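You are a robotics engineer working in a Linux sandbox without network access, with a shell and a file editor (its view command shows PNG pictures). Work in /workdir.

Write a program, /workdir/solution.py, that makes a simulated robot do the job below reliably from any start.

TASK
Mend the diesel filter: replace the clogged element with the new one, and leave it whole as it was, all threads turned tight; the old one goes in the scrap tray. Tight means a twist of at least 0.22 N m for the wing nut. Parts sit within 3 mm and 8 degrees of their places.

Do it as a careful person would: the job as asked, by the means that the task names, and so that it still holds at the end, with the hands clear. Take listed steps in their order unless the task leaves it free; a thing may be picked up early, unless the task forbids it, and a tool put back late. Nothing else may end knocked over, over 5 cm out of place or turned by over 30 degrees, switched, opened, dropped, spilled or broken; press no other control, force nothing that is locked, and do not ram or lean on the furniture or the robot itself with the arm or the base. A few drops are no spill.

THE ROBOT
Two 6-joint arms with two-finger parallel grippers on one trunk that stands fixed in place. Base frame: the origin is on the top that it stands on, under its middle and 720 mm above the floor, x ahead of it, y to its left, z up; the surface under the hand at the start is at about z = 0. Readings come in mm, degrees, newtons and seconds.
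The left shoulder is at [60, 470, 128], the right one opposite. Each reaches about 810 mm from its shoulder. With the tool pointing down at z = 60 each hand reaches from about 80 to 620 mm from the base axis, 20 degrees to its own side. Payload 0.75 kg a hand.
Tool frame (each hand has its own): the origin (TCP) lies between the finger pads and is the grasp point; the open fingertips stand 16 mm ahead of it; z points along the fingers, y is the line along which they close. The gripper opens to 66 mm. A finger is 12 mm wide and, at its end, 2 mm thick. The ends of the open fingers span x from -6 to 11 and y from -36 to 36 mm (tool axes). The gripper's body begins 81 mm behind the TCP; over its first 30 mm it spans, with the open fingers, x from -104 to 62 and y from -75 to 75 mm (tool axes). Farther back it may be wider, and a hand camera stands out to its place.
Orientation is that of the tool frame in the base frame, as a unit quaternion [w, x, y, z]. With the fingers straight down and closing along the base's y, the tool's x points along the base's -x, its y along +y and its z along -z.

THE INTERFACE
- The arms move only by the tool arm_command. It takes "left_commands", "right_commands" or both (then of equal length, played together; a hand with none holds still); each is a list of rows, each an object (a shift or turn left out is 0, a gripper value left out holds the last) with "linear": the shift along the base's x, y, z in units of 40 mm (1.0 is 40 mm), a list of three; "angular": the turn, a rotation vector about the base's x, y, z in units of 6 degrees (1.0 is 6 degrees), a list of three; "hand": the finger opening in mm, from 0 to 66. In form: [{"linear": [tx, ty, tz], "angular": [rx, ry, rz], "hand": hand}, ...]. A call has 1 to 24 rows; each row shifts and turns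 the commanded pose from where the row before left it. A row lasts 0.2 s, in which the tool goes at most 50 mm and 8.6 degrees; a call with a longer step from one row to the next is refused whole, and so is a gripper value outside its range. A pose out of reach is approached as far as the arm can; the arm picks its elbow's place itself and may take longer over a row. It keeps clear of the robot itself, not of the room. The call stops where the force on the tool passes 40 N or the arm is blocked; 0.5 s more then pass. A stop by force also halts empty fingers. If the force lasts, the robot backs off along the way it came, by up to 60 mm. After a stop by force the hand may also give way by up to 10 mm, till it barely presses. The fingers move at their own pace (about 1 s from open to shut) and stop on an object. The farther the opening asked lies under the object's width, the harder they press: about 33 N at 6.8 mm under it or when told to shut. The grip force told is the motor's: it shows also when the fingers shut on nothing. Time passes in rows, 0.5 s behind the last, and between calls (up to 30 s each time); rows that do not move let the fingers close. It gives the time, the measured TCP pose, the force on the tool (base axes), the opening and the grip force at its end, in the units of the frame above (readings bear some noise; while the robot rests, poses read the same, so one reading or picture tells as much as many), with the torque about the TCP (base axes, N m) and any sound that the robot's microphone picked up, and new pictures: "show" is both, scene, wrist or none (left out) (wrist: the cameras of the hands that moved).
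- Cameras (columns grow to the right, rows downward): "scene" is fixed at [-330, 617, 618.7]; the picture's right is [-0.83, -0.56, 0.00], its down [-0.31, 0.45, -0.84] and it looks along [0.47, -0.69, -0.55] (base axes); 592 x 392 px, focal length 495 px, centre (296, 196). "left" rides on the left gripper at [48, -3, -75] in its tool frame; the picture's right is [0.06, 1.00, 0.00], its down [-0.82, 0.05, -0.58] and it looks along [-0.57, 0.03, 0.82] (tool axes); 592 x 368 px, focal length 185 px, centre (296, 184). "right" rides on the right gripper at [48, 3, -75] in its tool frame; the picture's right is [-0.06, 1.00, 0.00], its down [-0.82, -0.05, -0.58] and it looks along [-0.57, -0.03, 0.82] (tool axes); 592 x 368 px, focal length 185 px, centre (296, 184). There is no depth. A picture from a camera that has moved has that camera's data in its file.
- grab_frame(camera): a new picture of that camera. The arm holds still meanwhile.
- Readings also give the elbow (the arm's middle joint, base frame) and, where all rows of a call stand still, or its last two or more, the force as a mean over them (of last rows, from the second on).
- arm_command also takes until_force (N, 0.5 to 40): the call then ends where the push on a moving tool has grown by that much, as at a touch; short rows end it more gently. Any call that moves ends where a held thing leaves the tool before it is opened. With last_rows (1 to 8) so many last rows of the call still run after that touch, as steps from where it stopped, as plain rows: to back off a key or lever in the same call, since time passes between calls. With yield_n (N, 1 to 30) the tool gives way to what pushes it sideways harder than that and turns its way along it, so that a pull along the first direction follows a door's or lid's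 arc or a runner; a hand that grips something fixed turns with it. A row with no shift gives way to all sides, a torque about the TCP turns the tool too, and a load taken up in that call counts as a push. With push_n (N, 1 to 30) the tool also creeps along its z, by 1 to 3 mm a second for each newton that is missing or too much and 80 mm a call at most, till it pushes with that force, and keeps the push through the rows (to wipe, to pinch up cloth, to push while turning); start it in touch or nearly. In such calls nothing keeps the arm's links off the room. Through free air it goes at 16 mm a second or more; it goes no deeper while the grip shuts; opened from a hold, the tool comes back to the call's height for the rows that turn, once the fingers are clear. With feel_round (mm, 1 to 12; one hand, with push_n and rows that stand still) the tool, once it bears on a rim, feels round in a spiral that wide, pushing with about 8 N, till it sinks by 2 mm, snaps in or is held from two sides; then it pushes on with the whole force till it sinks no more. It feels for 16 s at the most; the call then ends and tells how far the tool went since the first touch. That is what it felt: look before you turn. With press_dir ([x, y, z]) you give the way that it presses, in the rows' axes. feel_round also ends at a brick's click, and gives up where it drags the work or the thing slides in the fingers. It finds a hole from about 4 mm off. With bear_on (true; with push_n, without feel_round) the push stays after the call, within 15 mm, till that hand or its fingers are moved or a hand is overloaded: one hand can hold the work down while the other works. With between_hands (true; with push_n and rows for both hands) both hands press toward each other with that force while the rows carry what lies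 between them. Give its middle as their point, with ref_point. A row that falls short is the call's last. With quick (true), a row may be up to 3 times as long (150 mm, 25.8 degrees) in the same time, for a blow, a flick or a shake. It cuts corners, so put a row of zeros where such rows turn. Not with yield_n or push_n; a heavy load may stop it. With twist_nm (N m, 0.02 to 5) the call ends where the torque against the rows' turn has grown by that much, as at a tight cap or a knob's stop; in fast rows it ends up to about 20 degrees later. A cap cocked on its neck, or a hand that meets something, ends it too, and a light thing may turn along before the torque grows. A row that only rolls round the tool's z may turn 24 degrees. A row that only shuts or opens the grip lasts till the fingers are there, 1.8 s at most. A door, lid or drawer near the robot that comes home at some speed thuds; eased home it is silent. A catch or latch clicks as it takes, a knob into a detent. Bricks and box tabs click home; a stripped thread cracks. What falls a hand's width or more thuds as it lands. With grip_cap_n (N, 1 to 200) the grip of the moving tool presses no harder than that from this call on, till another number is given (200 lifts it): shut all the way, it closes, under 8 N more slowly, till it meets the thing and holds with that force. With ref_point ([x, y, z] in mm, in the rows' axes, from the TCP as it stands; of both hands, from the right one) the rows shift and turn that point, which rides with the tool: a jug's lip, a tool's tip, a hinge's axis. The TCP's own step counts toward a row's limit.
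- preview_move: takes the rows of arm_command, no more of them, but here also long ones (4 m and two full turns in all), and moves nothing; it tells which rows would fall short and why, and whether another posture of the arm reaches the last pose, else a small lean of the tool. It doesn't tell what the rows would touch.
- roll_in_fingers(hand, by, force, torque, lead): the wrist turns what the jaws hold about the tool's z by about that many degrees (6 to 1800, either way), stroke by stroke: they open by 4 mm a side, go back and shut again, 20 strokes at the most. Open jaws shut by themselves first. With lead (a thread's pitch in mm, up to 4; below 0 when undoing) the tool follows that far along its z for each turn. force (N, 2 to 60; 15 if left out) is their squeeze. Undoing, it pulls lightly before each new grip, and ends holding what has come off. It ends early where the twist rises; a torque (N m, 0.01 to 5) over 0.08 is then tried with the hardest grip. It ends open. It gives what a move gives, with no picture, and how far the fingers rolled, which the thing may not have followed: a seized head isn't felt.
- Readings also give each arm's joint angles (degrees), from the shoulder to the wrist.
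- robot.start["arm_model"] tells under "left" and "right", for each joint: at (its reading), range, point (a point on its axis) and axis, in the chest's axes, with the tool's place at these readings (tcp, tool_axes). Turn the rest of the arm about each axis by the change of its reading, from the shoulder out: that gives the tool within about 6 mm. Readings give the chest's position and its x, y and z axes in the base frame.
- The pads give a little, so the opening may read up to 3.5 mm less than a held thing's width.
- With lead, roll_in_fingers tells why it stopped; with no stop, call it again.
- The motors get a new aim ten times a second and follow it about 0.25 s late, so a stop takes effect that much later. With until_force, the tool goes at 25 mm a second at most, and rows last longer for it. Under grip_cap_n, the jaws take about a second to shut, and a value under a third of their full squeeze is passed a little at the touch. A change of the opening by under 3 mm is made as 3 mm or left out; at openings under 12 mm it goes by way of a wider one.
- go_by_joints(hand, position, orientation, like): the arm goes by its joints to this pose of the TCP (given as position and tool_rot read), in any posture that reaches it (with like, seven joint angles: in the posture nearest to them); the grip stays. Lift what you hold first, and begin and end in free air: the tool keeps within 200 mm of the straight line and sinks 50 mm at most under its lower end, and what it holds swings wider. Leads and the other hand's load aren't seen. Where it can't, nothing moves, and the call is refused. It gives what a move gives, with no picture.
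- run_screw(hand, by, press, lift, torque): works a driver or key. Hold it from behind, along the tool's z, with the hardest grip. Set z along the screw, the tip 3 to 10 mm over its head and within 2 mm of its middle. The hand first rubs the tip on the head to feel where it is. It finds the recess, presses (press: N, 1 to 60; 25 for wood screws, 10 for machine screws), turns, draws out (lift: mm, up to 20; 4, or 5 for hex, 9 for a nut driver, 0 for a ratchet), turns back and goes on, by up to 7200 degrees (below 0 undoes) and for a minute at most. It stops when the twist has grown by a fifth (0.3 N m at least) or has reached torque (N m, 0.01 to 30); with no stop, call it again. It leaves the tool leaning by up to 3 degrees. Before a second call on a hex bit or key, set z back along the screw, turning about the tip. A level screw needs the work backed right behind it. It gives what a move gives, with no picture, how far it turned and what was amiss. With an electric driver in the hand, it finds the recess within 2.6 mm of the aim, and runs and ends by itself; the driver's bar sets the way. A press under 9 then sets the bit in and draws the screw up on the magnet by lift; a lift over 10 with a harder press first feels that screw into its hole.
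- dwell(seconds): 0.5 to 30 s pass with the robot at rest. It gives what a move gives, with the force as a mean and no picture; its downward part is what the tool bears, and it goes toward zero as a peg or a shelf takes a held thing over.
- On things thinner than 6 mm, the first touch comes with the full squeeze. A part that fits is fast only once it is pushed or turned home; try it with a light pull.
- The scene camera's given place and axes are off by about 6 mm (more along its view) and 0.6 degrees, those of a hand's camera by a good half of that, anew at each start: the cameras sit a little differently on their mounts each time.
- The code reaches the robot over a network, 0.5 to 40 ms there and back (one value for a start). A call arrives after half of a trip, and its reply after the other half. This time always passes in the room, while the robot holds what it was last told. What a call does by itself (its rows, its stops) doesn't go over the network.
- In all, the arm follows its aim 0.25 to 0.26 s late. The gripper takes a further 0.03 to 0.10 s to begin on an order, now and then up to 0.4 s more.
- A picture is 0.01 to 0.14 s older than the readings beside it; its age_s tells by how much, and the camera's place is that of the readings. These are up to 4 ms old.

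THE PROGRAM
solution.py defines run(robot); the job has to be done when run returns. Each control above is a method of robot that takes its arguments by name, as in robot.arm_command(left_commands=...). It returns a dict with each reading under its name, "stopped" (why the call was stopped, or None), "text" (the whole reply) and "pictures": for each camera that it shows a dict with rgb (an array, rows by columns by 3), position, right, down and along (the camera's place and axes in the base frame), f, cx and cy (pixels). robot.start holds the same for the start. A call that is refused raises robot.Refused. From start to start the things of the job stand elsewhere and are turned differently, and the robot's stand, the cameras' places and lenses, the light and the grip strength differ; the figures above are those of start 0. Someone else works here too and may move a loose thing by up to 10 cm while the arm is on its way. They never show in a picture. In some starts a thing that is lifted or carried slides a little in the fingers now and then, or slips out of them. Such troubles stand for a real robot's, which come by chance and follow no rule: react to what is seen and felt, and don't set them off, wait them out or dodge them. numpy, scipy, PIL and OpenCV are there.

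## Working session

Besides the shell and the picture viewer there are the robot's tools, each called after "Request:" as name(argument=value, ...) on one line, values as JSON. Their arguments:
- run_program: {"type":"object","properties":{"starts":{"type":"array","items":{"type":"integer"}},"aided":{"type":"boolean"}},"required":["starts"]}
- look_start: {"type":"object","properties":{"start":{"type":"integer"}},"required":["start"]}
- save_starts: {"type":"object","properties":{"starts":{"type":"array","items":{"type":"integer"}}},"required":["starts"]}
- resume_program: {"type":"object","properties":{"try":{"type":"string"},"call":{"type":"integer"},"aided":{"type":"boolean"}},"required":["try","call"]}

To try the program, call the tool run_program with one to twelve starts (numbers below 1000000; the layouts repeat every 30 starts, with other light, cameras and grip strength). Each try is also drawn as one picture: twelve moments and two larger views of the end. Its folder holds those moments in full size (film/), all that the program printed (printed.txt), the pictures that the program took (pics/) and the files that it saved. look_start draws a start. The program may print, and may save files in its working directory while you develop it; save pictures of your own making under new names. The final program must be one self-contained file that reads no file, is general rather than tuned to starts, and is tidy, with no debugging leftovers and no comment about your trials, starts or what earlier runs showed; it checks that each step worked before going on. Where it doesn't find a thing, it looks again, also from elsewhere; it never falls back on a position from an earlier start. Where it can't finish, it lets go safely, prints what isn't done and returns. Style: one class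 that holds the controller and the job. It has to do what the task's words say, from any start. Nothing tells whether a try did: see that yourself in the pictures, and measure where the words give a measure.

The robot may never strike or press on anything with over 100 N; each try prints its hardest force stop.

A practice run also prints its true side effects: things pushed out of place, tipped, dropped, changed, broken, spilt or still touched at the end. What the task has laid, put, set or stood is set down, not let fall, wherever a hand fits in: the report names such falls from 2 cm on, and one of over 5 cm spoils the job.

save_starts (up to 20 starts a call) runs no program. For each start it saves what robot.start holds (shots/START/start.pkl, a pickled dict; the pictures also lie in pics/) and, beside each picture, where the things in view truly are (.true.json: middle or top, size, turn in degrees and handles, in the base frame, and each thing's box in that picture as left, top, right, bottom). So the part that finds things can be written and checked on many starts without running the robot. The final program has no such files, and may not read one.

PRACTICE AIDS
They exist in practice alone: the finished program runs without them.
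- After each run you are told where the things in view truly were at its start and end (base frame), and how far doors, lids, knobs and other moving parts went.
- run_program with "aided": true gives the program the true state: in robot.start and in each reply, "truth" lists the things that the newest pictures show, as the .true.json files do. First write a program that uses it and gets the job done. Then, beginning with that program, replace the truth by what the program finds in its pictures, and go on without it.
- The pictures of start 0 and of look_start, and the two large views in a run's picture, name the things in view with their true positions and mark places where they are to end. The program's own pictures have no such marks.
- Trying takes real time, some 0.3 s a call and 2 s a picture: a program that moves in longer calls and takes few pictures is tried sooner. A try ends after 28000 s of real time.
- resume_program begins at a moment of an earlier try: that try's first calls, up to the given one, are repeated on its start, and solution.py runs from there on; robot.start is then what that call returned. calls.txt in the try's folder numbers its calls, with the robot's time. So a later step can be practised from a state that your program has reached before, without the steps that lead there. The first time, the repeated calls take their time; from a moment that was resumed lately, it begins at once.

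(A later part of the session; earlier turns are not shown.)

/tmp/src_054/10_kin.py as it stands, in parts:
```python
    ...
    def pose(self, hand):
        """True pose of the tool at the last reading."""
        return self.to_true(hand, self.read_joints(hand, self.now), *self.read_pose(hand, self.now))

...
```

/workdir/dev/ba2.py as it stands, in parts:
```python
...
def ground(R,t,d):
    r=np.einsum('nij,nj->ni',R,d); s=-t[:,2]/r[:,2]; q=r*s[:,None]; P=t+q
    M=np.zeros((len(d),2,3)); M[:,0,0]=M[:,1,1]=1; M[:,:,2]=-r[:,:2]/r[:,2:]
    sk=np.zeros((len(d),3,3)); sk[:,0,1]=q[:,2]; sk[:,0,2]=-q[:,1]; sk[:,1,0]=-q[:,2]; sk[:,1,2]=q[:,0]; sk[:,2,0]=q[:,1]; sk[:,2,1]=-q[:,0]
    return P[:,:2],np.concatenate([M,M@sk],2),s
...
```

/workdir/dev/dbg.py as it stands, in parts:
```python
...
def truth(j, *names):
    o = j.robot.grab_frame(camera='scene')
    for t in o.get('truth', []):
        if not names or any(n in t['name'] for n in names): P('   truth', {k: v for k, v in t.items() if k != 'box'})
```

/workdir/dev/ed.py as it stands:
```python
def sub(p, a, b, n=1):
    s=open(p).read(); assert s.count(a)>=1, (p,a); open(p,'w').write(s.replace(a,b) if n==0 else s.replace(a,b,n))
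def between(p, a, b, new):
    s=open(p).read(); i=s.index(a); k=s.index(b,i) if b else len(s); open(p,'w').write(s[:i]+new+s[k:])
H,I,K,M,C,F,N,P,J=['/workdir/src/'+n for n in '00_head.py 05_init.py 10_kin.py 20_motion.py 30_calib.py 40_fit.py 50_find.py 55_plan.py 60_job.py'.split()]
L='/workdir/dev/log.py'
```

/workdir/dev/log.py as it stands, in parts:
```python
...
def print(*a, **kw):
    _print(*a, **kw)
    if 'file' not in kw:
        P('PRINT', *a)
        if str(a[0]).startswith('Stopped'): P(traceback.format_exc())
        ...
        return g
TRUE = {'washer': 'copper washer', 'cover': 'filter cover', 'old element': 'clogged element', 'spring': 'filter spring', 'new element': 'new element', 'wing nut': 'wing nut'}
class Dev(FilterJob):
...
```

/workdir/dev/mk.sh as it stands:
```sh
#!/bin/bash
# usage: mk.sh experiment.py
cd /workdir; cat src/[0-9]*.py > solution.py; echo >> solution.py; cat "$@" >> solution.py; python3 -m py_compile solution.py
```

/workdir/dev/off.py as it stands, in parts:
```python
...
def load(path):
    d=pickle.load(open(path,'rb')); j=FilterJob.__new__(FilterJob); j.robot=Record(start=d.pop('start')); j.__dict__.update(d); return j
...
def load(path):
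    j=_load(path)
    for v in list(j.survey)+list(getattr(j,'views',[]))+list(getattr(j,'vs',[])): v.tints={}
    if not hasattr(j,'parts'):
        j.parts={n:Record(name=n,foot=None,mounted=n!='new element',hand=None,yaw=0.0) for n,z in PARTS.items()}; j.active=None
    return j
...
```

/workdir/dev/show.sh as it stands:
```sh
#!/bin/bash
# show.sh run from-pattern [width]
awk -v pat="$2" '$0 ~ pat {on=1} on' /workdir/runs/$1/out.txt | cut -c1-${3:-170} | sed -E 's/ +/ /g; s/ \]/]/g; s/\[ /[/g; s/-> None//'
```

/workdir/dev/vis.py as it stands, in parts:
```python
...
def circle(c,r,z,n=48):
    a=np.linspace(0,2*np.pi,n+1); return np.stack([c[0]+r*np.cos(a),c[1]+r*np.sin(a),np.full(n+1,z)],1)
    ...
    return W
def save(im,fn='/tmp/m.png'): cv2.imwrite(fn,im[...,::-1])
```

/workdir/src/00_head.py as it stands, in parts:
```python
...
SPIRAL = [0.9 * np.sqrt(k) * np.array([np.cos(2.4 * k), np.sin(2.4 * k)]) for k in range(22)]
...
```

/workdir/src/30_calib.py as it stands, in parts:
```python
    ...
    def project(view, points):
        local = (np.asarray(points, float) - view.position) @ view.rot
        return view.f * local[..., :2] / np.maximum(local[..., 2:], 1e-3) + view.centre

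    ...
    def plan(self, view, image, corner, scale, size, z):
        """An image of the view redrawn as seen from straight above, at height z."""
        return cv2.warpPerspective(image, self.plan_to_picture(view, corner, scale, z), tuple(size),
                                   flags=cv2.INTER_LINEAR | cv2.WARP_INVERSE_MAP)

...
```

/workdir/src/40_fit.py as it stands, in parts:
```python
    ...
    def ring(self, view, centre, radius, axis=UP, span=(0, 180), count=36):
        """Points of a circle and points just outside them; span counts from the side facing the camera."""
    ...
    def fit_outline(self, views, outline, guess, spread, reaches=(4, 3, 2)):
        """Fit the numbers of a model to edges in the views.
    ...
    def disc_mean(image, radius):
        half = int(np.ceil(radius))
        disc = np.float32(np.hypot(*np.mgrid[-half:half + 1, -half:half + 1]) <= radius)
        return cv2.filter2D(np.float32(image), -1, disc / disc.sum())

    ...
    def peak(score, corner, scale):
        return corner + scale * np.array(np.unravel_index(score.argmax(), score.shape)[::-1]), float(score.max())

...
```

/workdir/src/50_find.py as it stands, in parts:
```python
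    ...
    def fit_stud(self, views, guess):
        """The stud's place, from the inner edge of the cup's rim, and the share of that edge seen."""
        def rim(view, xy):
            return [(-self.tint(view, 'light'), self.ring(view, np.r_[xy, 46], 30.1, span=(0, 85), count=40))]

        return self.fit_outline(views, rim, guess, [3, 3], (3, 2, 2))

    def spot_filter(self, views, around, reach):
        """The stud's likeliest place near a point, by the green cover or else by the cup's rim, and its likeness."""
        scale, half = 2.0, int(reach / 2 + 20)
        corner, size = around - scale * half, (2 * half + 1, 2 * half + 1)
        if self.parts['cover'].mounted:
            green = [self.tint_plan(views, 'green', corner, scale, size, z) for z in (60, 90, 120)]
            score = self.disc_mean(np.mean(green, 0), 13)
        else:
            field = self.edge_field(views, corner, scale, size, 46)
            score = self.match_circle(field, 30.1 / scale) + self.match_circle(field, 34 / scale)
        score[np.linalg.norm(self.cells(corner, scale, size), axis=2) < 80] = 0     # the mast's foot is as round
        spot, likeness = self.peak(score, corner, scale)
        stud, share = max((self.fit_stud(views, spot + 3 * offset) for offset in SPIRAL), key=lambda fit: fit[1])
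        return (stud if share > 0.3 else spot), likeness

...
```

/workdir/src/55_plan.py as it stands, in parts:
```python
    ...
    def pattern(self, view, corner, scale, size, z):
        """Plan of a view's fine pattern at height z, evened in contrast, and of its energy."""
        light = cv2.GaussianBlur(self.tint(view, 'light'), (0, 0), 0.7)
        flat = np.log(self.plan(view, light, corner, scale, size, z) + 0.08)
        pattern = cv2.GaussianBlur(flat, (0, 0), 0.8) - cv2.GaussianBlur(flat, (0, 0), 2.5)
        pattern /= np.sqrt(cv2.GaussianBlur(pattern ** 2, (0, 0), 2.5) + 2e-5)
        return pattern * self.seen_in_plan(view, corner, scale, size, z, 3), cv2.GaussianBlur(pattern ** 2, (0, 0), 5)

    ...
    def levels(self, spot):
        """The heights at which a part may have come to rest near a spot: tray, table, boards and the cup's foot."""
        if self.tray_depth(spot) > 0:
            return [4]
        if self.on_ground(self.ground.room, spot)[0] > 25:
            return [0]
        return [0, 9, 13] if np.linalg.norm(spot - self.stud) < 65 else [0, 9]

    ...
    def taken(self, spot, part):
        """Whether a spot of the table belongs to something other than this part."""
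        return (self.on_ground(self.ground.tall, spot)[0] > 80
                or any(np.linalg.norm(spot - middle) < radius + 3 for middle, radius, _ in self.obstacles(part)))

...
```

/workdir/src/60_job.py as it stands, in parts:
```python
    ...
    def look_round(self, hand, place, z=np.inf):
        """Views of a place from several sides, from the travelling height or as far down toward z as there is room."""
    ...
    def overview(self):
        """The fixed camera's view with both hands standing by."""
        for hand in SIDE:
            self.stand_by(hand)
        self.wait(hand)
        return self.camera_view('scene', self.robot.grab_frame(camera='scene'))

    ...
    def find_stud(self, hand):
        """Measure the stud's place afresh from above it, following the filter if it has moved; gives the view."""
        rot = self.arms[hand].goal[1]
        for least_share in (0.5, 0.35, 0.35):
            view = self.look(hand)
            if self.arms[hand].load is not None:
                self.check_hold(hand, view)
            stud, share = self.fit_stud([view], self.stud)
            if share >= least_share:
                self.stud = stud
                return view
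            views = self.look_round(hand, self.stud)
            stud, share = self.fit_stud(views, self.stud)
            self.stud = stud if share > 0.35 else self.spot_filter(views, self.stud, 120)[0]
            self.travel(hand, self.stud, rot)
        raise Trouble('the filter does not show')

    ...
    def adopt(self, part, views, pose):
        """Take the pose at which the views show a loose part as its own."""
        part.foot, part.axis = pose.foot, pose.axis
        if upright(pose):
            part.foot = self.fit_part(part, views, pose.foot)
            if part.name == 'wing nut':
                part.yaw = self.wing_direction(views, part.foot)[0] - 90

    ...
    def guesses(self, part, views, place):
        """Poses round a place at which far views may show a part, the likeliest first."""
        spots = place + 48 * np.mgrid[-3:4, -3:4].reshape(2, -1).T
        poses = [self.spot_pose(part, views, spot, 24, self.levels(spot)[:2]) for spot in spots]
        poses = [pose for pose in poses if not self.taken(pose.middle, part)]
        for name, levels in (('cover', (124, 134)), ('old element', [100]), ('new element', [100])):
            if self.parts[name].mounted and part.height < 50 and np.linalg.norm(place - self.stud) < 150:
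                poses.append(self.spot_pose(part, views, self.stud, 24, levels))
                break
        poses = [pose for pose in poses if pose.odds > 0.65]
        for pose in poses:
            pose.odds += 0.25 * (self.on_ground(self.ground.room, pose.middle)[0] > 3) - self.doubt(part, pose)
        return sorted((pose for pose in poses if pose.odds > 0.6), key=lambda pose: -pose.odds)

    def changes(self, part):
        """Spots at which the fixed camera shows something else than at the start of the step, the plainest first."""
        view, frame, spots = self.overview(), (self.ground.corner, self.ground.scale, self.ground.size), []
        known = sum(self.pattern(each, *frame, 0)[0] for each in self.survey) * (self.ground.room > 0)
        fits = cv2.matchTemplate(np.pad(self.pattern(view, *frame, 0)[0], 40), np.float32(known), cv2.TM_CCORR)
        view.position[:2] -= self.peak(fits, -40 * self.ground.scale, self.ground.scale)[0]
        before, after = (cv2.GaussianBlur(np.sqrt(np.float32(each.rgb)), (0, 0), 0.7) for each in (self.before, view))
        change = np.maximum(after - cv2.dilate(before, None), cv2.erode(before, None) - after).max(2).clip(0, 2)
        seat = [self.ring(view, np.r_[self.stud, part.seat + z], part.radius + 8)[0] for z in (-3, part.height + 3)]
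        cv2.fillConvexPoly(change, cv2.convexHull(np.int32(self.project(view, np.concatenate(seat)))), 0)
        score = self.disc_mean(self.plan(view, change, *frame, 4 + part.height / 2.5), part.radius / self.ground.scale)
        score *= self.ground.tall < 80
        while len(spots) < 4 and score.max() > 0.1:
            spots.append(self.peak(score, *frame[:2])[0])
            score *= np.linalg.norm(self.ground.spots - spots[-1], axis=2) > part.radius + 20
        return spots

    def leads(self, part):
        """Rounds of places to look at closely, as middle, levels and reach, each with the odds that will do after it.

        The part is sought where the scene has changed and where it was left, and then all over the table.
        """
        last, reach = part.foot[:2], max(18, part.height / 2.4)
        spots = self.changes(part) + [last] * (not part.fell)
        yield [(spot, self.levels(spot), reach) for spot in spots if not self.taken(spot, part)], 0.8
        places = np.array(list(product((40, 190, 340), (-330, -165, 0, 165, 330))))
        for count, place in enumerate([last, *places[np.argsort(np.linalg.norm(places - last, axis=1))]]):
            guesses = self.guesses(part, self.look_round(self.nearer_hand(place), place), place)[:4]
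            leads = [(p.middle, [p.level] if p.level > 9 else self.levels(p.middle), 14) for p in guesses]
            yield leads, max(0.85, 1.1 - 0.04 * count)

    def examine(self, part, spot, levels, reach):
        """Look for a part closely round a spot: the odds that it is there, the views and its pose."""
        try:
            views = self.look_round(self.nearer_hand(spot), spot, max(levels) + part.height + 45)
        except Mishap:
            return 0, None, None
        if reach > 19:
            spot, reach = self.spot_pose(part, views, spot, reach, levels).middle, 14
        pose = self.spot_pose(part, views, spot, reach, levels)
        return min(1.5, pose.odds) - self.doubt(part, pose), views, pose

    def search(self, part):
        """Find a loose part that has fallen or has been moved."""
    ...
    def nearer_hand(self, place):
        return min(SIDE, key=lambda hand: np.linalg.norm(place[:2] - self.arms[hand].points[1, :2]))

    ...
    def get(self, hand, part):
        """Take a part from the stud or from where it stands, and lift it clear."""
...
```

```bash
cd /workdir; sed -n 1,75p src/30_calib.py; sed -n 1,191p src/40_fit.py
```

```text
    # ------------------------------------------------------------------ pictures and calibration

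    @staticmethod
    def camera_view(camera, reply):
        """A camera's picture with its lens and its pose as they are told."""
        picture = reply['pictures'][camera]
        return Record(camera=camera, rgb=np.asarray(picture['rgb'], np.uint8), f=float(picture['f']), tints={},
                      centre=np.array([picture['cx'], picture['cy']], float) - 0.5,
                      position=np.array(picture['position'], float),
                      rot=nearest_rotation(np.array([picture[k] for k in ('right', 'down', 'along')]).T))

    def make_view(self, hand, reply):
        """The view of a hand's camera, with the readings that place it."""
        view = self.camera_view(hand, reply)
        view.joints, view.width = self.read_joints(hand, reply), float(reply[hand + '_gripper_width'])
        view.read_camera, view.read_tool = (view.position, view.rot), self.read_pose(hand, reply)
        self.place_view(view)
        return view

    def place_view(self, view):
        """Give a view its true camera and tool poses by the present calibration."""
        errors = self.arms[view.camera].errors
        position, rot = self.to_true(view.camera, view.joints, *view.read_camera)
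        view.position, view.rot = position + rot @ errors[6:9], rot @ from_vector(errors[9:])
        view.tcp, view.tool_rot = self.to_true(view.camera, view.joints, *view.read_tool)

    @staticmethod
    def project(view, points):
        local = (np.asarray(points, float) - view.position) @ view.rot
        return view.f * local[..., :2] / np.maximum(local[..., 2:], 1e-3) + view.centre

    @staticmethod
    def rays(view, pixels):
        flat = (np.asarray(pixels, float) - view.centre) / view.f
        return np.concatenate([flat, np.ones(flat.shape[:-1] + (1,))], -1) @ view.rot.T

    def on_level(self, view, pixels, z):
        rays = self.rays(view, pixels)
        return view.position + rays * ((z - view.position[2]) / rays[..., 2:])

    @staticmethod
    def plan_to_picture(view, corner, scale, z):
        """Homography from a plan (columns along x, rows along y, at height z) to the picture."""
        lens = np.array([[view.f, 0, view.centre[0]], [0, view.f, view.centre[1]], [0, 0, 1]])
        origin = np.array([corner[0], corner[1], z]) - view.position
        return lens @ view.rot.T @ np.column_stack([[scale, 0, 0], [0, scale, 0], origin])

    def plan(self, view, image, corner, scale, size, z):
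        """An image of the view redrawn as seen from straight above, at height z."""
        return cv2.warpPerspective(image, self.plan_to_picture(view, corner, scale, z), tuple(size),
                                   flags=cv2.INTER_LINEAR | cv2.WARP_INVERSE_MAP)

    def clear_of_fingers(self, view):
        """Mask of the picture that the hand's own fingers do not cover."""
        height, width = view.rgb.shape[:2]
        mask = np.full((height, width), 255, np.uint8)
        if view.camera == 'scene':
            return mask
        mask[:2], mask[:, :2], mask[:, -2:] = 0, 0, 0
        for side in (-1, 1):
            finger = [(11, 0, 18), (-6, 0, 18), (-22, 0, -50), (-10, 90, -62), (20, 90, -50), (22, 28, -35)]
            finger = (finger + np.array([0, view.width / 2 - 1, 0])) * [1, side, 1]
            cv2.fillPoly(mask, [np.int32(self.project(view, view.tcp + finger @ view.tool_rot.T))], 0)
        mask[height - 50:] = 0
        return mask

    def seen_in_plan(self, view, corner, scale, size, z, margin=0):
        """The cells of a plan that a view shows, so many cells clear of the fingers and the picture's edge."""
        mask = self.plan(view, self.clear_of_fingers(view), corner, scale, size, z)
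        return cv2.erode(mask, np.ones((2 * margin + 1, 2 * margin + 1))) > 250

    def table_features(self, view):
        """Marks of the table's pattern: their pixels and their descriptors, taken from a plan view."""
        scale, size = 1.25, (520, 520)
        corner = self.on_level(view, view.centre - [0, 80], 0)[:2] - scale * np.array(size) / 2
    # ------------------------------------------------------------------ fitting outlines

    def ring(self, view, centre, radius, axis=UP, span=(0, 180), count=36):
        """Points of a circle and points just outside them; span counts from the side facing the camera."""
        near = view.position - centre
        near = near - axis * (near @ axis)
        near = near / np.linalg.norm(near)
        angles = np.radians(np.linspace(span[0], span[1], count + 1)[1::2])
        angles = np.r_[angles, -angles][:, None]
        outward = np.cos(angles) * near + np.sin(angles) * np.cross(axis, near)
        return centre + radius * outward, np.cross(axis, outward), outward

    def flanks(self, view, centre, radius, low, high, axis=UP, count=12):
        """Points of the two side outlines of a cylinder, from low to high along its axis."""
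        near = view.position - centre
        near = near - axis * (near @ axis)
        angle = np.arccos(min(0.99, radius / np.linalg.norm(near))) * np.repeat([1, -1], count)[:, None]
        near = near / np.linalg.norm(near)
        outward = np.cos(angle) * near + np.sin(angle) * np.cross(axis, near)
        points = centre + radius * outward + np.tile(np.linspace(low, high, count), 2)[:, None] * axis
        return points, np.tile(axis, (2 * count, 1)), outward

    @staticmethod
    def sample(image, pixels):
        pixels = np.asarray(pixels, np.float32)
        return cv2.remap(image, pixels[..., 0], pixels[..., 1], cv2.INTER_LINEAR, borderMode=cv2.BORDER_REPLICATE)

    def find_edges(self, view, image, contour, reach, mask):
        """For each contour point the nearest strong edge across it: pixel, normal, strength, and if it is in view.

        A one-channel image has to fall from inside to outside; in a colour image any change counts.
        """
        points, along, outward = contour
        pixels = self.project(view, points)
        normals = (self.project(view, points + 0.1 * along) - pixels)[:, ::-1] * [1, -1]
        normals /= np.linalg.norm(normals, axis=1, keepdims=True) + 1e-12
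        normals *= np.sign(np.sum(normals * (self.project(view, points + 0.1 * outward) - pixels), 1))[:, None]
        offsets = np.arange(-reach - 1, reach + 1.01, 0.25)
        lines = pixels[:, None] + offsets[:, None] * normals[:, None]
        sideways = normals[:, None, ::-1] * [0.7, -0.7]
        values = sum(self.sample(image, lines + k * sideways) for k in (-1, 0, 1)) / 3
        fall = values[:, :-6] - values[:, 6:]
        fall = np.maximum(fall, 0) if fall.ndim == 2 else np.linalg.norm(fall, axis=2)
        offsets = offsets[3:-3]
        best = np.clip(np.argmax(fall * np.exp(-0.5 * (offsets / reach) ** 2), 1), 1, len(offsets) - 2)
        rows = np.arange(len(best))
        for _ in range(3):
            best = np.clip(best + np.sign(fall[rows, best + 1] - fall[rows, best - 1]).astype(int)
                           * (np.maximum(fall[rows, best + 1], fall[rows, best - 1]) > fall[rows, best]),
                           1, len(offsets) - 2)
        before, peak, after = fall[rows, best - 1], fall[rows, best], fall[rows, best + 1]
        shift = offsets[best] + 0.25 * np.clip(0.5 * (after - before) / (2 * peak - before - after + 1e-9), -1, 1)
        height, width = image.shape[:2]
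        seen = ((pixels > 2) & (pixels < [width - 3, height - 3])).all(1) & (self.sample(mask, pixels[None])[0] > 200)
        return pixels + shift[:, None] * normals, normals, peak * seen * (peak >= np.maximum(before, after)), seen

    def fit_outline(self, views, outline, guess, spread, reaches=(4, 3, 2)):
        """Fit the numbers of a model to edges in the views.

        outline(view, numbers) lists (image, contour) pairs. Gives the numbers and the share of the
        visible contour that lies on an edge.
        """
        guess, spread = np.array(guess, float), np.array(spread, float)
        numbers, share = guess.copy(), 0.0
        for reach in reaches:
            edges = [self.find_edges(view, image, contour, reach, self.clear_of_fingers(view))
                     for view in views for image, contour in outline(view, numbers)]
            targets, normals, strength, seen = (np.concatenate(part) for part in zip(*edges))
            if np.count_nonzero(strength) < 8:
                return guess, 0.0
            weight = np.minimum(1, strength / np.percentile(strength[strength > 0], 60))

            def misses(trial):
                pixels = [self.project(view, contour[0]) for view in views for _, contour in outline(view, trial)]
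                return np.sum((np.concatenate(pixels) - targets) * normals, 1)

            slopes = np.column_stack([(misses(numbers + 0.01 * step) - misses(numbers)) / 0.01
                                      for step in np.diag(spread)])
            miss, step = misses(numbers), np.zeros(len(guess))
            for scale in np.geomspace(reach, max(0.5, reach / 5), 8):
                trust = (weight / (1 + ((miss + slopes @ step) / scale) ** 2) / 0.5) ** 2
                step = -np.linalg.solve(slopes.T * trust @ slopes + np.eye(len(guess)),
                                        slopes.T * trust @ miss + (numbers - guess) / spread)
            numbers = numbers + step * spread
            hits = (np.abs(miss + slopes @ step) < 1) & (strength > FAINT)
            share = hits.sum() / max(seen.sum(), 0.6 * len(seen) / len(views))
        return numbers, share

    def tint_plan(self, views, tint, corner, scale, size, z):
        """How surely each spot of a plan at height z has a tint, as a mean of the views that show it."""
        total, count = 0, 0
        for view in views:
            seen = self.seen_in_plan(view, corner, scale, size, z)
            total, count = total + seen * self.plan(view, self.purity(view, tint), corner, scale, size, z), count + seen
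        return total / np.maximum(count, 1)

    def edge_field(self, views, corner, scale, size, z):
        """The direction of the edges that the views agree on at height z, as doubled angles in a plan."""
        total, count = 0, 0
        for view in views:
            seen = self.seen_in_plan(view, corner, scale, size, z, 1)
            flat = cv2.GaussianBlur(self.plan(view, np.sqrt(self.colour(view)), corner, scale, size, z), (0, 0), 0.7)
            slope = cv2.Sobel(flat, -1, 1, 0) + 1j * cv2.Sobel(flat, -1, 0, 1)
            total = total + seen * (slope ** 2).sum(2) / ((np.abs(slope) ** 2).sum(2) + 0.07 * scale ** 2)
            count = count + seen
        return total / (np.maximum(count, 1) + 0.5 * (len(views) > 3))

    def fine_edges(self, view):
        """The direction of a picture's sharp edges, as cosine and sine of the doubled angle, and where it is clear."""
        if 'edges' not in view.tints:
            image, seen = np.sqrt(self.colour(view)), np.pad(self.clear_of_fingers(view)[1:-1, 1:-1] > 0, 1)
            image -= cv2.GaussianBlur(image, (0, 0), 1.5)
            across, down = cv2.Sobel(image, -1, 1, 0), cv2.Sobel(image, -1, 0, 1)
            cosine, sine, energy = (cv2.GaussianBlur(term.mean(2), (0, 0), 1)
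                                    for term in (across ** 2 - down ** 2, 2 * across * down, across ** 2 + down ** 2))
            energy += 0.015
            view.tints['edges'] = np.dstack([cosine / energy, sine / energy, seen]) * seen[..., None]
        return view.tints['edges']

    def match_outline(self, view, contours, shifts):
        """For each shift of some contours, how well the view's edges follow them, and the share of them in view."""
        points, along = (np.concatenate([contour[k] for contour in contours]) for k in (0, 1))
        doubled = 2 * np.angle((self.project(view, points + 0.1 * along) - self.project(view, points)) @ [1, 1j])
        edges = self.sample(self.fine_edges(view), self.project(view, points + shifts[:, None]))
        return -(edges[..., 0] @ np.cos(doubled) + edges[..., 1] @ np.sin(doubled)) / len(points), edges[..., 2].mean(1)

    @staticmethod
    def match_shape(field, points, normals):
        """For each spot of an edge field, how well the edges around it follow a shape (in cells, radians)."""
        half = int(np.abs(points).max()) + 2
        kernel = np.zeros((2 * half + 1, 2 * half + 1), np.complex64)
        columns, rows = np.round(points).astype(int).T + half
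        np.add.at(kernel, (rows, columns), np.exp(2j * normals) / len(points))
        return sum(cv2.filter2D(take(field).astype(np.float32), -1, take(kernel).copy()) for take in (np.real, np.imag))

    def match_circle(self, field, radius):
        angles = np.linspace(0, 2 * np.pi, 180, endpoint=False)
        return self.match_shape(field, radius * np.column_stack([np.cos(angles), np.sin(angles)]), angles)

    @staticmethod
    def disc_mean(image, radius):
        half = int(np.ceil(radius))
        disc = np.float32(np.hypot(*np.mgrid[-half:half + 1, -half:half + 1]) <= radius)
        return cv2.filter2D(np.float32(image), -1, disc / disc.sum())

    @staticmethod
    def cells(corner, scale, size):
        """The spot that each cell of a plan stands for."""
        return corner + scale * np.dstack(np.meshgrid(np.arange(size[0]), np.arange(size[1])))

    @staticmethod
    def peak(score, corner, scale):
        return corner + scale * np.array(np.unravel_index(score.argmax(), score.shape)[::-1]), float(score.max())

    # ------------------------------------------------------------------ colours

    def colour(self, view):
        """The view's picture with the camera's colour cast taken out and the table at about 1."""
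        if 'colour' not in view.tints:
            view.tints['colour'] = view.rgb.astype(np.float32) / self.white[view.camera].astype(np.float32)
        return view.tints['colour']

    def tint(self, view, name):
        """How much of a tint each pixel has; it is linear in the colours, so its edges lie true."""
        if name not in view.tints:
            view.tints[name] = self.colour(view) @ np.float32(TINTS[name])
        return view.tints[name]

    def purity(self, view, name):
        """From 0 to 1, how surely each pixel has a tint, whatever its brightness."""
        if ('pure', name) not in view.tints:
            red, green, blue = np.moveaxis(self.colour(view) + 0.06, 2, 0)
            if name == 'brass':
                pure = np.clip(2.35 - 3 * blue / np.minimum(red, green), 0, 1) * np.clip(3.7 - 2.2 * red / green, 0, 1)
            elif name == 'green':
                glare = (view.rgb[..., 1] > 245) & (view.rgb[..., 0] < 240)
                excess = np.minimum(green - red, 2 * (green - blue) + glare)
                pure = np.clip(excess * 18 / (red + green + blue + 0.2) - 0.5, 0, 1)
            else:
                pure = np.clip(self.tint(view, name) / (self.tint(view, 'light') + 0.12) - 0.25, 0, 1)
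            view.tints['pure', name] = pure
        return view.tints['pure', name]

    def set_white(self, hand):
        """The table's colour in a hand's pictures."""
        pixels = np.concatenate([self.sample(view.rgb, view.features.pixels[None])[0]
                                 for view in self.survey if view.camera == hand]).astype(float)
        level = np.median(pixels.mean(1))
        bright = pixels[(pixels.mean(1) > 0.7 * level) & (pixels.max(1) < 250)]
        self.white[hand] = level * np.median(bright / bright.mean(1, keepdims=True), 0)
```

```bash
cd /workdir; cat > /tmp/fs.py <<'E'
exec(open('/workdir/dev/off.py').read())
rng=np.random.default_rng(0); R=[]; W=[]; T=[]
for d in sorted(glob.glob('/workdir/runs/052_start*'))[:8]:
    j=load(d+'/state.pkl')
    vs=[v for v in j.views if v.stud is not None and np.linalg.norm(v.tcp[:2]-v.stud)<25 and not any('look_round' in n or 'survey' in n for n in v.stack) and any(k in ' '.join(v.stack) for k in ('take_off','find_tip','inspect','grip_nut','unscrew'))]
    for v in vs[::2]:
        ref,s0=j.fit_stud([v],v.stud)
        t0=time.time()
        wide,sw=max((j.fit_stud([v],v.stud+3*o) for o in SPIRAL),key=lambda f:f[1]); T.append(time.time()-t0)
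        W.append((s0,sw,np.linalg.norm(wide-ref)))
        for r in (4,6,8,11):
            a=rng.uniform(0,6.28); g=ref+r*np.array([np.cos(a),np.sin(a)])
            f,s=j.fit_stud([v],g); R.append((r,s0,s,np.linalg.norm(f-ref)))
        v.tints={}
R=np.array(R); W=np.array(W)
print('n',len(W),'shares',np.percentile(W[:,0],[0,2,5,10,25,50]),'time',np.mean(T))
print('wide differs',W[W[:,2]>0.5])
for r in (4,6,8,11):
    m=R[R[:,0]==r]; bad=m[m[:,3]>1.2]
    print(r,len(m),'bad',len(bad),'share of bad',np.percentile(bad[:,2],[25,50,75,90,100]) if len(bad) else '', 'accepted',(bad[:,2]>=0.5).sum())
E
timeout 500 python3 /tmp/fs.py
```

```text
n 138 shares [0.7  0.77 0.82 0.85 0.88 0.9 ] time 0.19084026329759238
wide differs [[0.78 0.9  0.52]]
4 138 bad 8 share of bad [0.4  0.45 0.55 0.55 0.55] accepted 3
6 138 bad 53 share of bad [0.3  0.38 0.47 0.5  0.62] accepted 9
8 138 bad 118 share of bad [0.16 0.23 0.35 0.47 0.62] accepted 11
11 138 bad 138 share of bad [0.1  0.17 0.25 0.31 0.47] accepted 0
```

```bash
cd /workdir; python3 - <<'E'
import glob,re,numpy as np
S=[]
for d in sorted(glob.glob('runs/04[3-9]_start*')+glob.glob('runs/05[0-2]_start*')):
    try: L=open(d+'/out.txt').read().split('\n')
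    except: continue
    on=False; s=[]
    for l in L:
        if '> strip' in l: on=True
        m=re.search(r'fit_stud .*-> \(.*, ([0-9.]+)\)',l)
        if on and m: s.append(float(m.group(1)))
    if s:
        S+=s
        low=[x for x in s if x<0.7]
        if low: print(d,len(s),low[:14])
print(len(S),np.percentile(S,[0,1,2,5,10,50]))
E
```

```text
runs/043_start46 60 [0.42, 0.35, 0.23, 0.32, 0.39, 0.24, 0.36, 0.33, 0.39, 0.28, 0.25, 0.24, 0.28, 0.23]
runs/044_start158 37 [0.47, 0.29, 0.29, 0.15, 0.39, 0.2, 0.39, 0.29, 0.14, 0.39, 0.23, 0.05, 0.25, 0.19]
runs/044_start177 24 [0.65]
runs/045_start169 15 [0.68]
runs/045_start185 34 [0.57, 0.68, 0.62, 0.65]
runs/045_start188 39 [0.42]
runs/045_start189 38 [0.68]
runs/050_start388 34 [0.62]
runs/051_start217 34 [0.68, 0.6, 0.62]
1905 [0.05   0.2608 0.424  0.78   0.8    0.9   ]
```

```bash
cd /workdir; python3 - <<'E'
exec(open('dev/ed.py').read())
sub(N,'''        """The stud's place, from the inner edge of the cup's rim, and the share of that edge seen."""''','''        """The stud's place near a guess, from the inner edge of the cup's rim, and the share of that edge seen."""''')
sub(N,'''        return self.fit_outline(views, rim, guess, [3, 3], (3, 2, 2))
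''','''        fits = []
        for offset in SPIRAL:
            fits.append(self.fit_outline(views, rim, guess + 3 * offset, [3, 3], (3, 2, 2)))
            if fits[-1][1] > 0.75:
                break
        return max(fits, key=lambda fit: fit[1])
''')
sub(N,'''        stud, share = max((self.fit_stud(views, spot + 3 * offset) for offset in SPIRAL), key=lambda fit: fit[1])
''','''        stud, share = self.fit_stud(views, spot)
''')
sub(J,'for least_share in (0.5, 0.35, 0.35):','for least_share in (0.65, 0.5, 0.35):')
sub(J,'self.stud = stud if share > 0.35 else','self.stud = stud if share > 0.55 else')
between(J,'    def changes(self, part):','    def examine(','''    def changes(self, part):
        """Spots at which the fixed camera shows something else than when it last looked, the plainest first."""
        view, frame, spots = self.overview(), (self.ground.corner, self.ground.scale, self.ground.size), []
        known = sum(self.pattern(each, *frame, 0)[0] for each in self.survey) * (self.ground.room > 0)
        fits = cv2.matchTemplate(np.pad(self.pattern(view, *frame, 0)[0], 40), np.float32(known), cv2.TM_CCORR)
        view.position[:2] -= self.peak(fits, -40 * self.ground.scale, self.ground.scale)[0]
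        before, after = (cv2.GaussianBlur(np.sqrt(np.float32(each.rgb)), (0, 0), 0.7) for each in (self.before, view))
        change = np.maximum(after - cv2.dilate(before, None), cv2.erode(before, None) - after).max(2).clip(0, 2)
        seat = [self.ring(view, np.r_[self.stud, part.seat + z], part.radius + 8)[0] for z in (-3, part.height + 3)]
        cv2.fillConvexPoly(change, cv2.convexHull(np.int32(self.project(view, np.concatenate(seat)))), 0)
        self.blank_arms(view, change)
        self.before = view
        score = self.disc_mean(self.plan(view, change, *frame, 4 + part.height / 2.5), part.radius / self.ground.scale)
        score *= self.ground.tall < 80
        while len(spots) < 4 and score.max() > 0.1:
            spots.append(self.peak(score, *frame[:2])[0])
            score *= np.linalg.norm(self.ground.spots - spots[-1], axis=2) > part.radius + 20
        return spots

    def blank_arms(self, view, image):
        """Clear an image of a view where the arms are."""
        for hand, arm in self.arms.items():
            tcp, rot = self.pose(hand)
            joints = np.array([arm.points[1], self.now[hand + '_elbow'], tcp - 200 * rot[:, 2], tcp - 30 * rot[:, 2]])
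            for point in np.linspace(joints[:-1], joints[1:], 15).reshape(-1, 3):
                depth = (point - view.position) @ view.rot[:, 2]
                if depth > 100:
                    cv2.circle(image, np.int32(self.project(view, point)).tolist(), int(55 * view.f / depth), 0, -1)

    def leads(self, part):
        """Rounds of places to look at closely, as middle, levels and reach, each with the odds that will do after it.

        The part is sought where it was left and where the scene has changed, and then all over the table.
        """
        last, reach, lost = part.foot[:2], max(18, part.height / 2.4), part.fell and not self.tried
        spots = self.changes(part) + [last] if lost else [last] + self.changes(part)
        yield [(spot, self.levels(spot), reach) for spot in spots if not self.taken(spot, part)], 0.85
        places = np.array(list(product((40, 190, 340), (-330, -165, 0, 165, 330))))
        for count, place in enumerate([last, *places[np.argsort(np.linalg.norm(places - last, axis=1))]]):
            guesses = self.guesses(part, self.look_round(self.nearer_hand(place), place), place)[:4]
            leads = [(p.middle, [p.level] if p.level > 9 else self.levels(p.middle), 14) for p in guesses]
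            yield leads, max(0.85, 1.1 - 0.04 * count)

''')
E
cat > /tmp/sc.py <<'E'
exec(open('/workdir/dev/off.py').read())
TRUE = {'washer': 'copper washer', 'cover': 'filter cover', 'old element': 'clogged element', 'spring': 'filter spring', 'new element': 'new element', 'wing nut': 'wing nut'}
rows=[]
for st,idx in ((230,[0]),(235,[1]),(241,[3]),(253,[1])):
    j=load('/workdir/runs/055_start%d/state.pkl'%st)
    prev=None
    for i,s in enumerate(j.scenes):
        j.now=[t for t in j.trace if t['n']<=s.call and 'left_elbow' in t][-1]
        v=s.after; v.tints={}; j.overview=lambda: v; j.stud=s.stud
        j.before=prev.after if prev and prev.name==s.name else s.before; prev=s
        sp=j.changes(j.parts[s.name]); t=s.after.truth.get(TRUE[s.name])
        print(st,i,s.name,[p.round() for p in sp],t and (t['centre'],t['tilt']))
        if i in idx:
            m=np.ones(v.rgb.shape[:2],np.float32); j.blank_arms(v,m); rows.append(np.uint8(v.rgb*(0.5+0.5*m[...,None])+(1-m[...,None])*[80,0,0]))
    del j
cv2.imwrite('/tmp/m.png',np.vstack([np.hstack(rows[:2]),np.hstack(rows[2:])])[...,::-1])
E
python3 /tmp/sc.py
```

```text
230 0 washer [array([216.,  62.]), array([248.,  64.]), array([  92., -170.]), array([192.,  -4.])] ([241.0, -213.0, 2.0], 0)
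230 1 cover [array([172., -98.])] ([242.0, -292.0, 47.0], 0)
235 0 wing nut [array([  52., -144.]), array([  76., -108.])] ([48.0, -142.0, 11.0], 0)
235 1 washer [array([  62., -182.]), array([166., -46.]), array([144., -22.])] ([60.0, -182.0, 2.0], 0)
235 2 cover [array([208.,  86.]), array([162.,  68.]), array([170., 118.]), array([256.,  96.])] ([192.0, 88.0, 47.0], 0)
235 3 spring [array([   0., -238.]), array([  28., -232.]), array([174., -46.]), array([   6., -210.])] ([0.0, -238.0, 10.0], 0)
235 4 old element [array([174.,   0.]), array([ 168., -110.]), array([144.,  32.]), array([ 128., -126.])] ([167.0, -46.0, 70.0], 0)
241 0 wing nut [array([  90., -164.]), array([234., -42.]), array([ 100., -352.])] ([92.0, -168.0, 7.0], 118)
241 1 wing nut [] ([92.0, -167.0, 7.0], 118)
241 2 wing nut [] ([92.0, -167.0, 7.0], 118)
241 3 wing nut [array([  54., -336.]), array([  94., -352.]), array([ 108., -190.]), array([ 148., -208.])] ([222.0, -276.0, 7.0], 118)
241 4 wing nut [array([ 224., -268.]), array([ 182., -258.]), array([ 266., -258.])] ([233.0, -278.0, 7.0], 118)
241 5 wing nut [array([ 238., -200.]), array([ 226., -274.]), array([ 198., -216.]), array([ 274., -176.])] ([246.0, -196.0, 8.0], 90)
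241 6 wing nut [array([ 232., -274.]), array([ 234., -198.]), array([ 192., -290.]), array([ 272., -258.])] ([232.0, -280.0, 8.0], 90)
241 7 wing nut [array([ 174., -298.]), array([ 232., -276.]), array([8., 2.]), array([ 150., -334.])] ([171.0, -305.0, 11.0], 0)
253 0 wing nut [array([  66., -142.]), array([-160., -320.]), array([  56., -100.]), array([298., 184.])] ([65.0, -122.0, 11.0], 0)
253 1 spring [array([ 224., -102.]), array([-78., 410.]), array([122., 112.])] ([37.0, 244.0, 10.0], 0)
253 2 spring [array([ 206., -104.]), array([140., -38.]), array([ 160., -102.]), array([ 232., -126.])] ([37.0, 244.0, 10.0], 0)
253 3 spring [array([ 220., -100.]), array([126., 114.]), array([-106.,  406.]), array([ 192., -104.])] ([37.0, 244.0, 10.0], 0)
253 4 old element [array([ 56., -16.]), array([-78., 418.])] ([187.0, 121.0, 34.0], 0)
```

View /tmp/m.png

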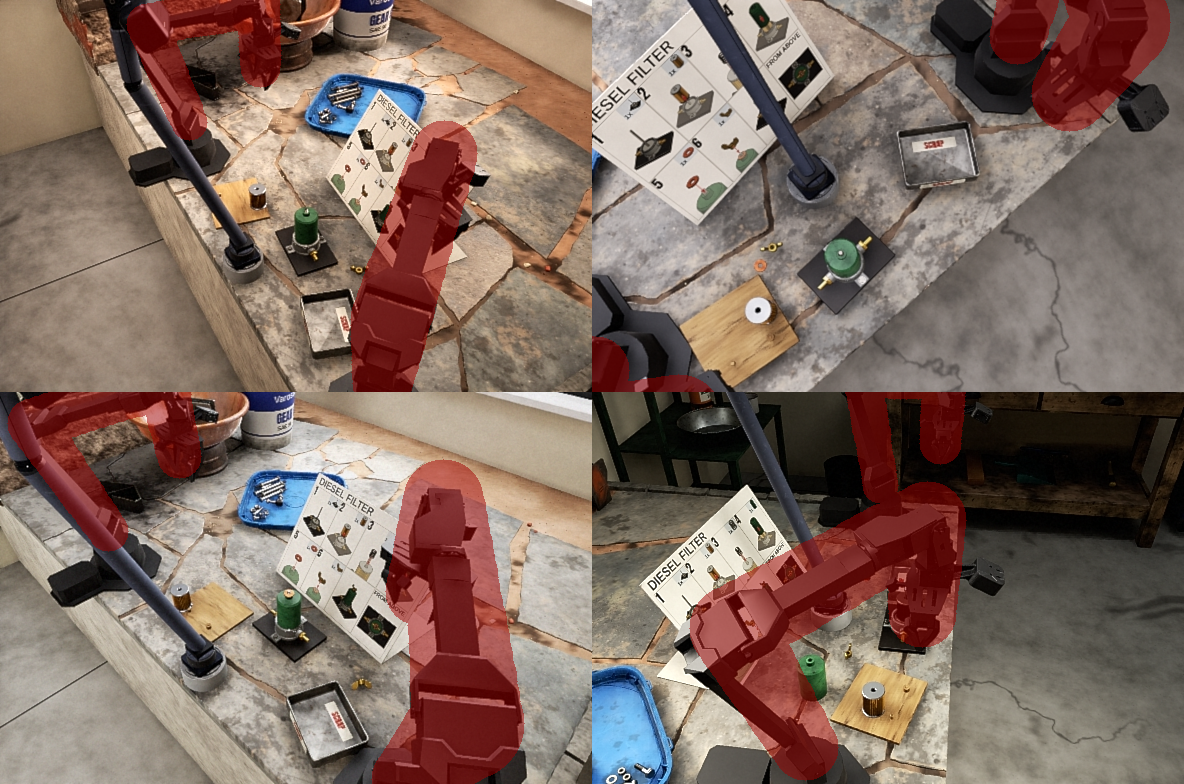

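```bash
cd /workdir; python3 - <<'E'
exec(open('dev/ed.py').read())
sub(J,'''        self.blank_arms(view, change)
        self.before = view
''','''        change *= 1 - 0.7 * self.arms_in(view)      # they never stand quite where they stood
        self.before = view
''')
sub(J,'''    def blank_arms(self, view, image):
        """Clear an image of a view where the arms are."""
''','''    def arms_in(self, view):
        """Mask of what the arms cover in a view."""
        mask = np.zeros(view.rgb.shape[:2], np.float32)
''')
sub(J,'''                    cv2.circle(image, np.int32(self.project(view, point)).tolist(), int(55 * view.f / depth), 0, -1)
''','''                    cv2.circle(mask, np.int32(self.project(view, point)).tolist(), int(55 * view.f / depth), 1, -1)
        return mask
''')
E
sed -i '/if i in idx/,+1d;$d' /tmp/sc.py; python3 /tmp/sc.py; dev/show.sh 055_start253 'changes .228' 190 | grep -v -E "^ ?(RSS|sink|fit_stud)" | cut -c1-130| head -24
```

```text
230 0 washer [array([216.,  62.]), array([248.,  64.]), array([  92., -170.]), array([192.,  -4.])] ([241.0, -213.0, 2.0], 0)
230 1 cover [array([172., -98.])] ([242.0, -292.0, 47.0], 0)
235 0 wing nut [array([  52., -144.]), array([  76., -108.])] ([48.0, -142.0, 11.0], 0)
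235 1 washer [array([  62., -182.]), array([166., -46.]), array([144., -22.])] ([60.0, -182.0, 2.0], 0)
235 2 cover [array([208.,  86.]), array([162.,  68.]), array([170., 118.]), array([256.,  96.])] ([192.0, 88.0, 47.0], 0)
235 3 spring [array([   0., -238.]), array([  28., -232.]), array([174., -46.]), array([   6., -210.])] ([0.0, -238.0, 10.0], 0)
235 4 old element [array([174.,   0.]), array([ 168., -110.]), array([144.,  32.]), array([ 128., -126.])] ([167.0, -46.0, 70.0], 0)
241 0 wing nut [array([  90., -164.]), array([234., -42.]), array([ 100., -352.])] ([92.0, -168.0, 7.0], 118)
241 1 wing nut [] ([92.0, -167.0, 7.0], 118)
241 2 wing nut [] ([92.0, -167.0, 7.0], 118)
241 3 wing nut [array([  54., -336.]), array([  94., -352.]), array([ 108., -190.]), array([ 148., -208.])] ([222.0, -276.0, 7.0], 118)
241 4 wing nut [array([ 224., -268.]), array([ 182., -258.]), array([ 266., -258.])] ([233.0, -278.0, 7.0], 118)
241 5 wing nut [array([ 238., -200.]), array([ 226., -274.]), array([ 198., -216.]), array([ 274., -176.])] ([246.0, -196.0, 8.0], 90)
241 6 wing nut [array([ 232., -274.]), array([ 234., -198.]), array([ 192., -290.]), array([ 272., -258.])] ([232.0, -280.0, 8.0], 90)
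241 7 wing nut [array([ 174., -298.]), array([ 232., -276.]), array([ 314., -420.]), array([ 304., -378.])] ([171.0, -305.0, 11.0], 0)
253 0 wing nut [array([  66., -142.]), array([-160., -316.]), array([298., 230.]), array([-160.,   16.])] ([65.0, -122.0, 11.0], 0)
253 1 spring [array([228., -26.]), array([168., 266.]), array([158., 148.]), array([300., 246.])] ([37.0, 244.0, 10.0], 0)
253 2 spring [array([200., 222.]), array([184., 246.]), array([222., 374.]), array([298., 300.])] ([37.0, 244.0, 10.0], 0)
253 3 spring [array([ 220., -100.]), array([126., 114.]), array([258.,   6.]), array([200., 218.])] ([37.0, 244.0, 10.0], 0)
253 4 old element [array([ 56., -16.]), array([248., 418.]), array([-78., 418.]), array([166., 154.])] ([187.0, 121.0, 34.0], 0)
 changes [228. -26.] [168. 266.] [158. 148.] [300. 246.] TRUE ([37.0, 244.0, 10.0], 0)
 > look_round (right, [228. -26.], 77) [call 402, 538 s]
 view 42 call 408 tcp [233.19 -29.98 130.42] | head [185, -18, 72] y90 t0; new [146, -275, 39] y-157 t0; spring [37, 244, 10] y73 
 view 43 call 414 tcp [231.75 -18.61 166.06] | head [185, -18, 72] y90 t0; new [146, -275, 39] y-157 t0; spring [37, 244, 10] y73 
 view 44 call 423 tcp [219.85 -25.27 94.38] | head [185, -18, 72] y90 t0; new [146, -275, 39] y-157 t0; spring [37, 244, 10] y73 t
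 pose 1.42 [225.2 -20.4] L9 axis [0. 0. 1.]
 examined ([228. -26.], (0, 9, 13), 18) -> 1.18
 > look_round (left, [168. 266.], 64) [call 423, 566 s]
 view 45 call 438 tcp [161.33 263.68 71.09] | head [185, -18, 72] y90 t0; new [146, -275, 39] y-157 t0; spring [37, 244, 10] y73 t
 view 46 call 449 tcp [171.95 257.91 71.24] | head [185, -18, 72] y90 t0; new [146, -275, 39] y-157 t0; spring [37, 244, 10] y73 t
 view 47 call 461 tcp [173.83 270.68 69.91] | head [185, -18, 72] y90 t0; new [146, -275, 39] y-157 t0; spring [37, 244, 10] y73 t
 pose 0.26 [160.3 267.4] L0 axis [0. 0. 1.]
 examined ([168. 266.], (0), 18) -> 0.26
 > look_round (left, [158. 148.], 68) [call 461, 631 s]
 view 48 call 473 tcp [150.06 148.94 70.69] | head [185, -18, 72] y90 t0; new [146, -275, 39] y-157 t0; spring [37, 244, 10] y73 t
 view 49 call 484 tcp [158.81 139.31 69.99] | head [185, -18, 72] y90 t0; new [146, -275, 39] y-157 t0; spring [37, 244, 10] y73 t
 view 50 call 495 tcp [163.54 152.78 70.36] | head [185, -18, 72] y90 t0; new [146, -275, 39] y-157 t0; spring [37, 244, 10] y73 t
 pose 0.64 [149.6 154.3] L4 axis [0. 0. 1.]
 examined ([158. 148.], (4), 18) -> -0.05
 > look_round (left, [300. 246.], 73) [call 495, 689 s]
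 view 51 call 502 tcp [294.25 242.2 176.64] | head [185, -18, 72] y90 t0; new [146, -275, 39] y-157 t0; spring [37, 244, 10] y73 t
 view 52 call 508 tcp [261.53 244.53 189.78] | head [185, -18, 72] y90 t0; new [146, -275, 39] y-157 t0; spring [37, 244, 10] y73 
 view 53 call 513 tcp [288.19 253.89 167.89] | head [185, -18, 72] y90 t0; new [146, -275, 39] y-157 t0; spring [37, 244, 10] y73 
 pose 0.50 [291.6 235.2] L0 axis [0.98 0.21 0.]
```

```bash
cd /workdir; python3 - <<'E'
exec(open('dev/ed.py').read())
sub(J,'''        change *= 1 - 0.7 * self.arms_in(view)      # they never stand quite where they stood
''','''        change *= 1 - self.arms_in(view)    # they never stand quite where they stood
''')
E
dev/mk.sh dev/log.py; awk 'length>120' src/*.py; cp -r src /tmp/src_056
```

```text
(no output)
```

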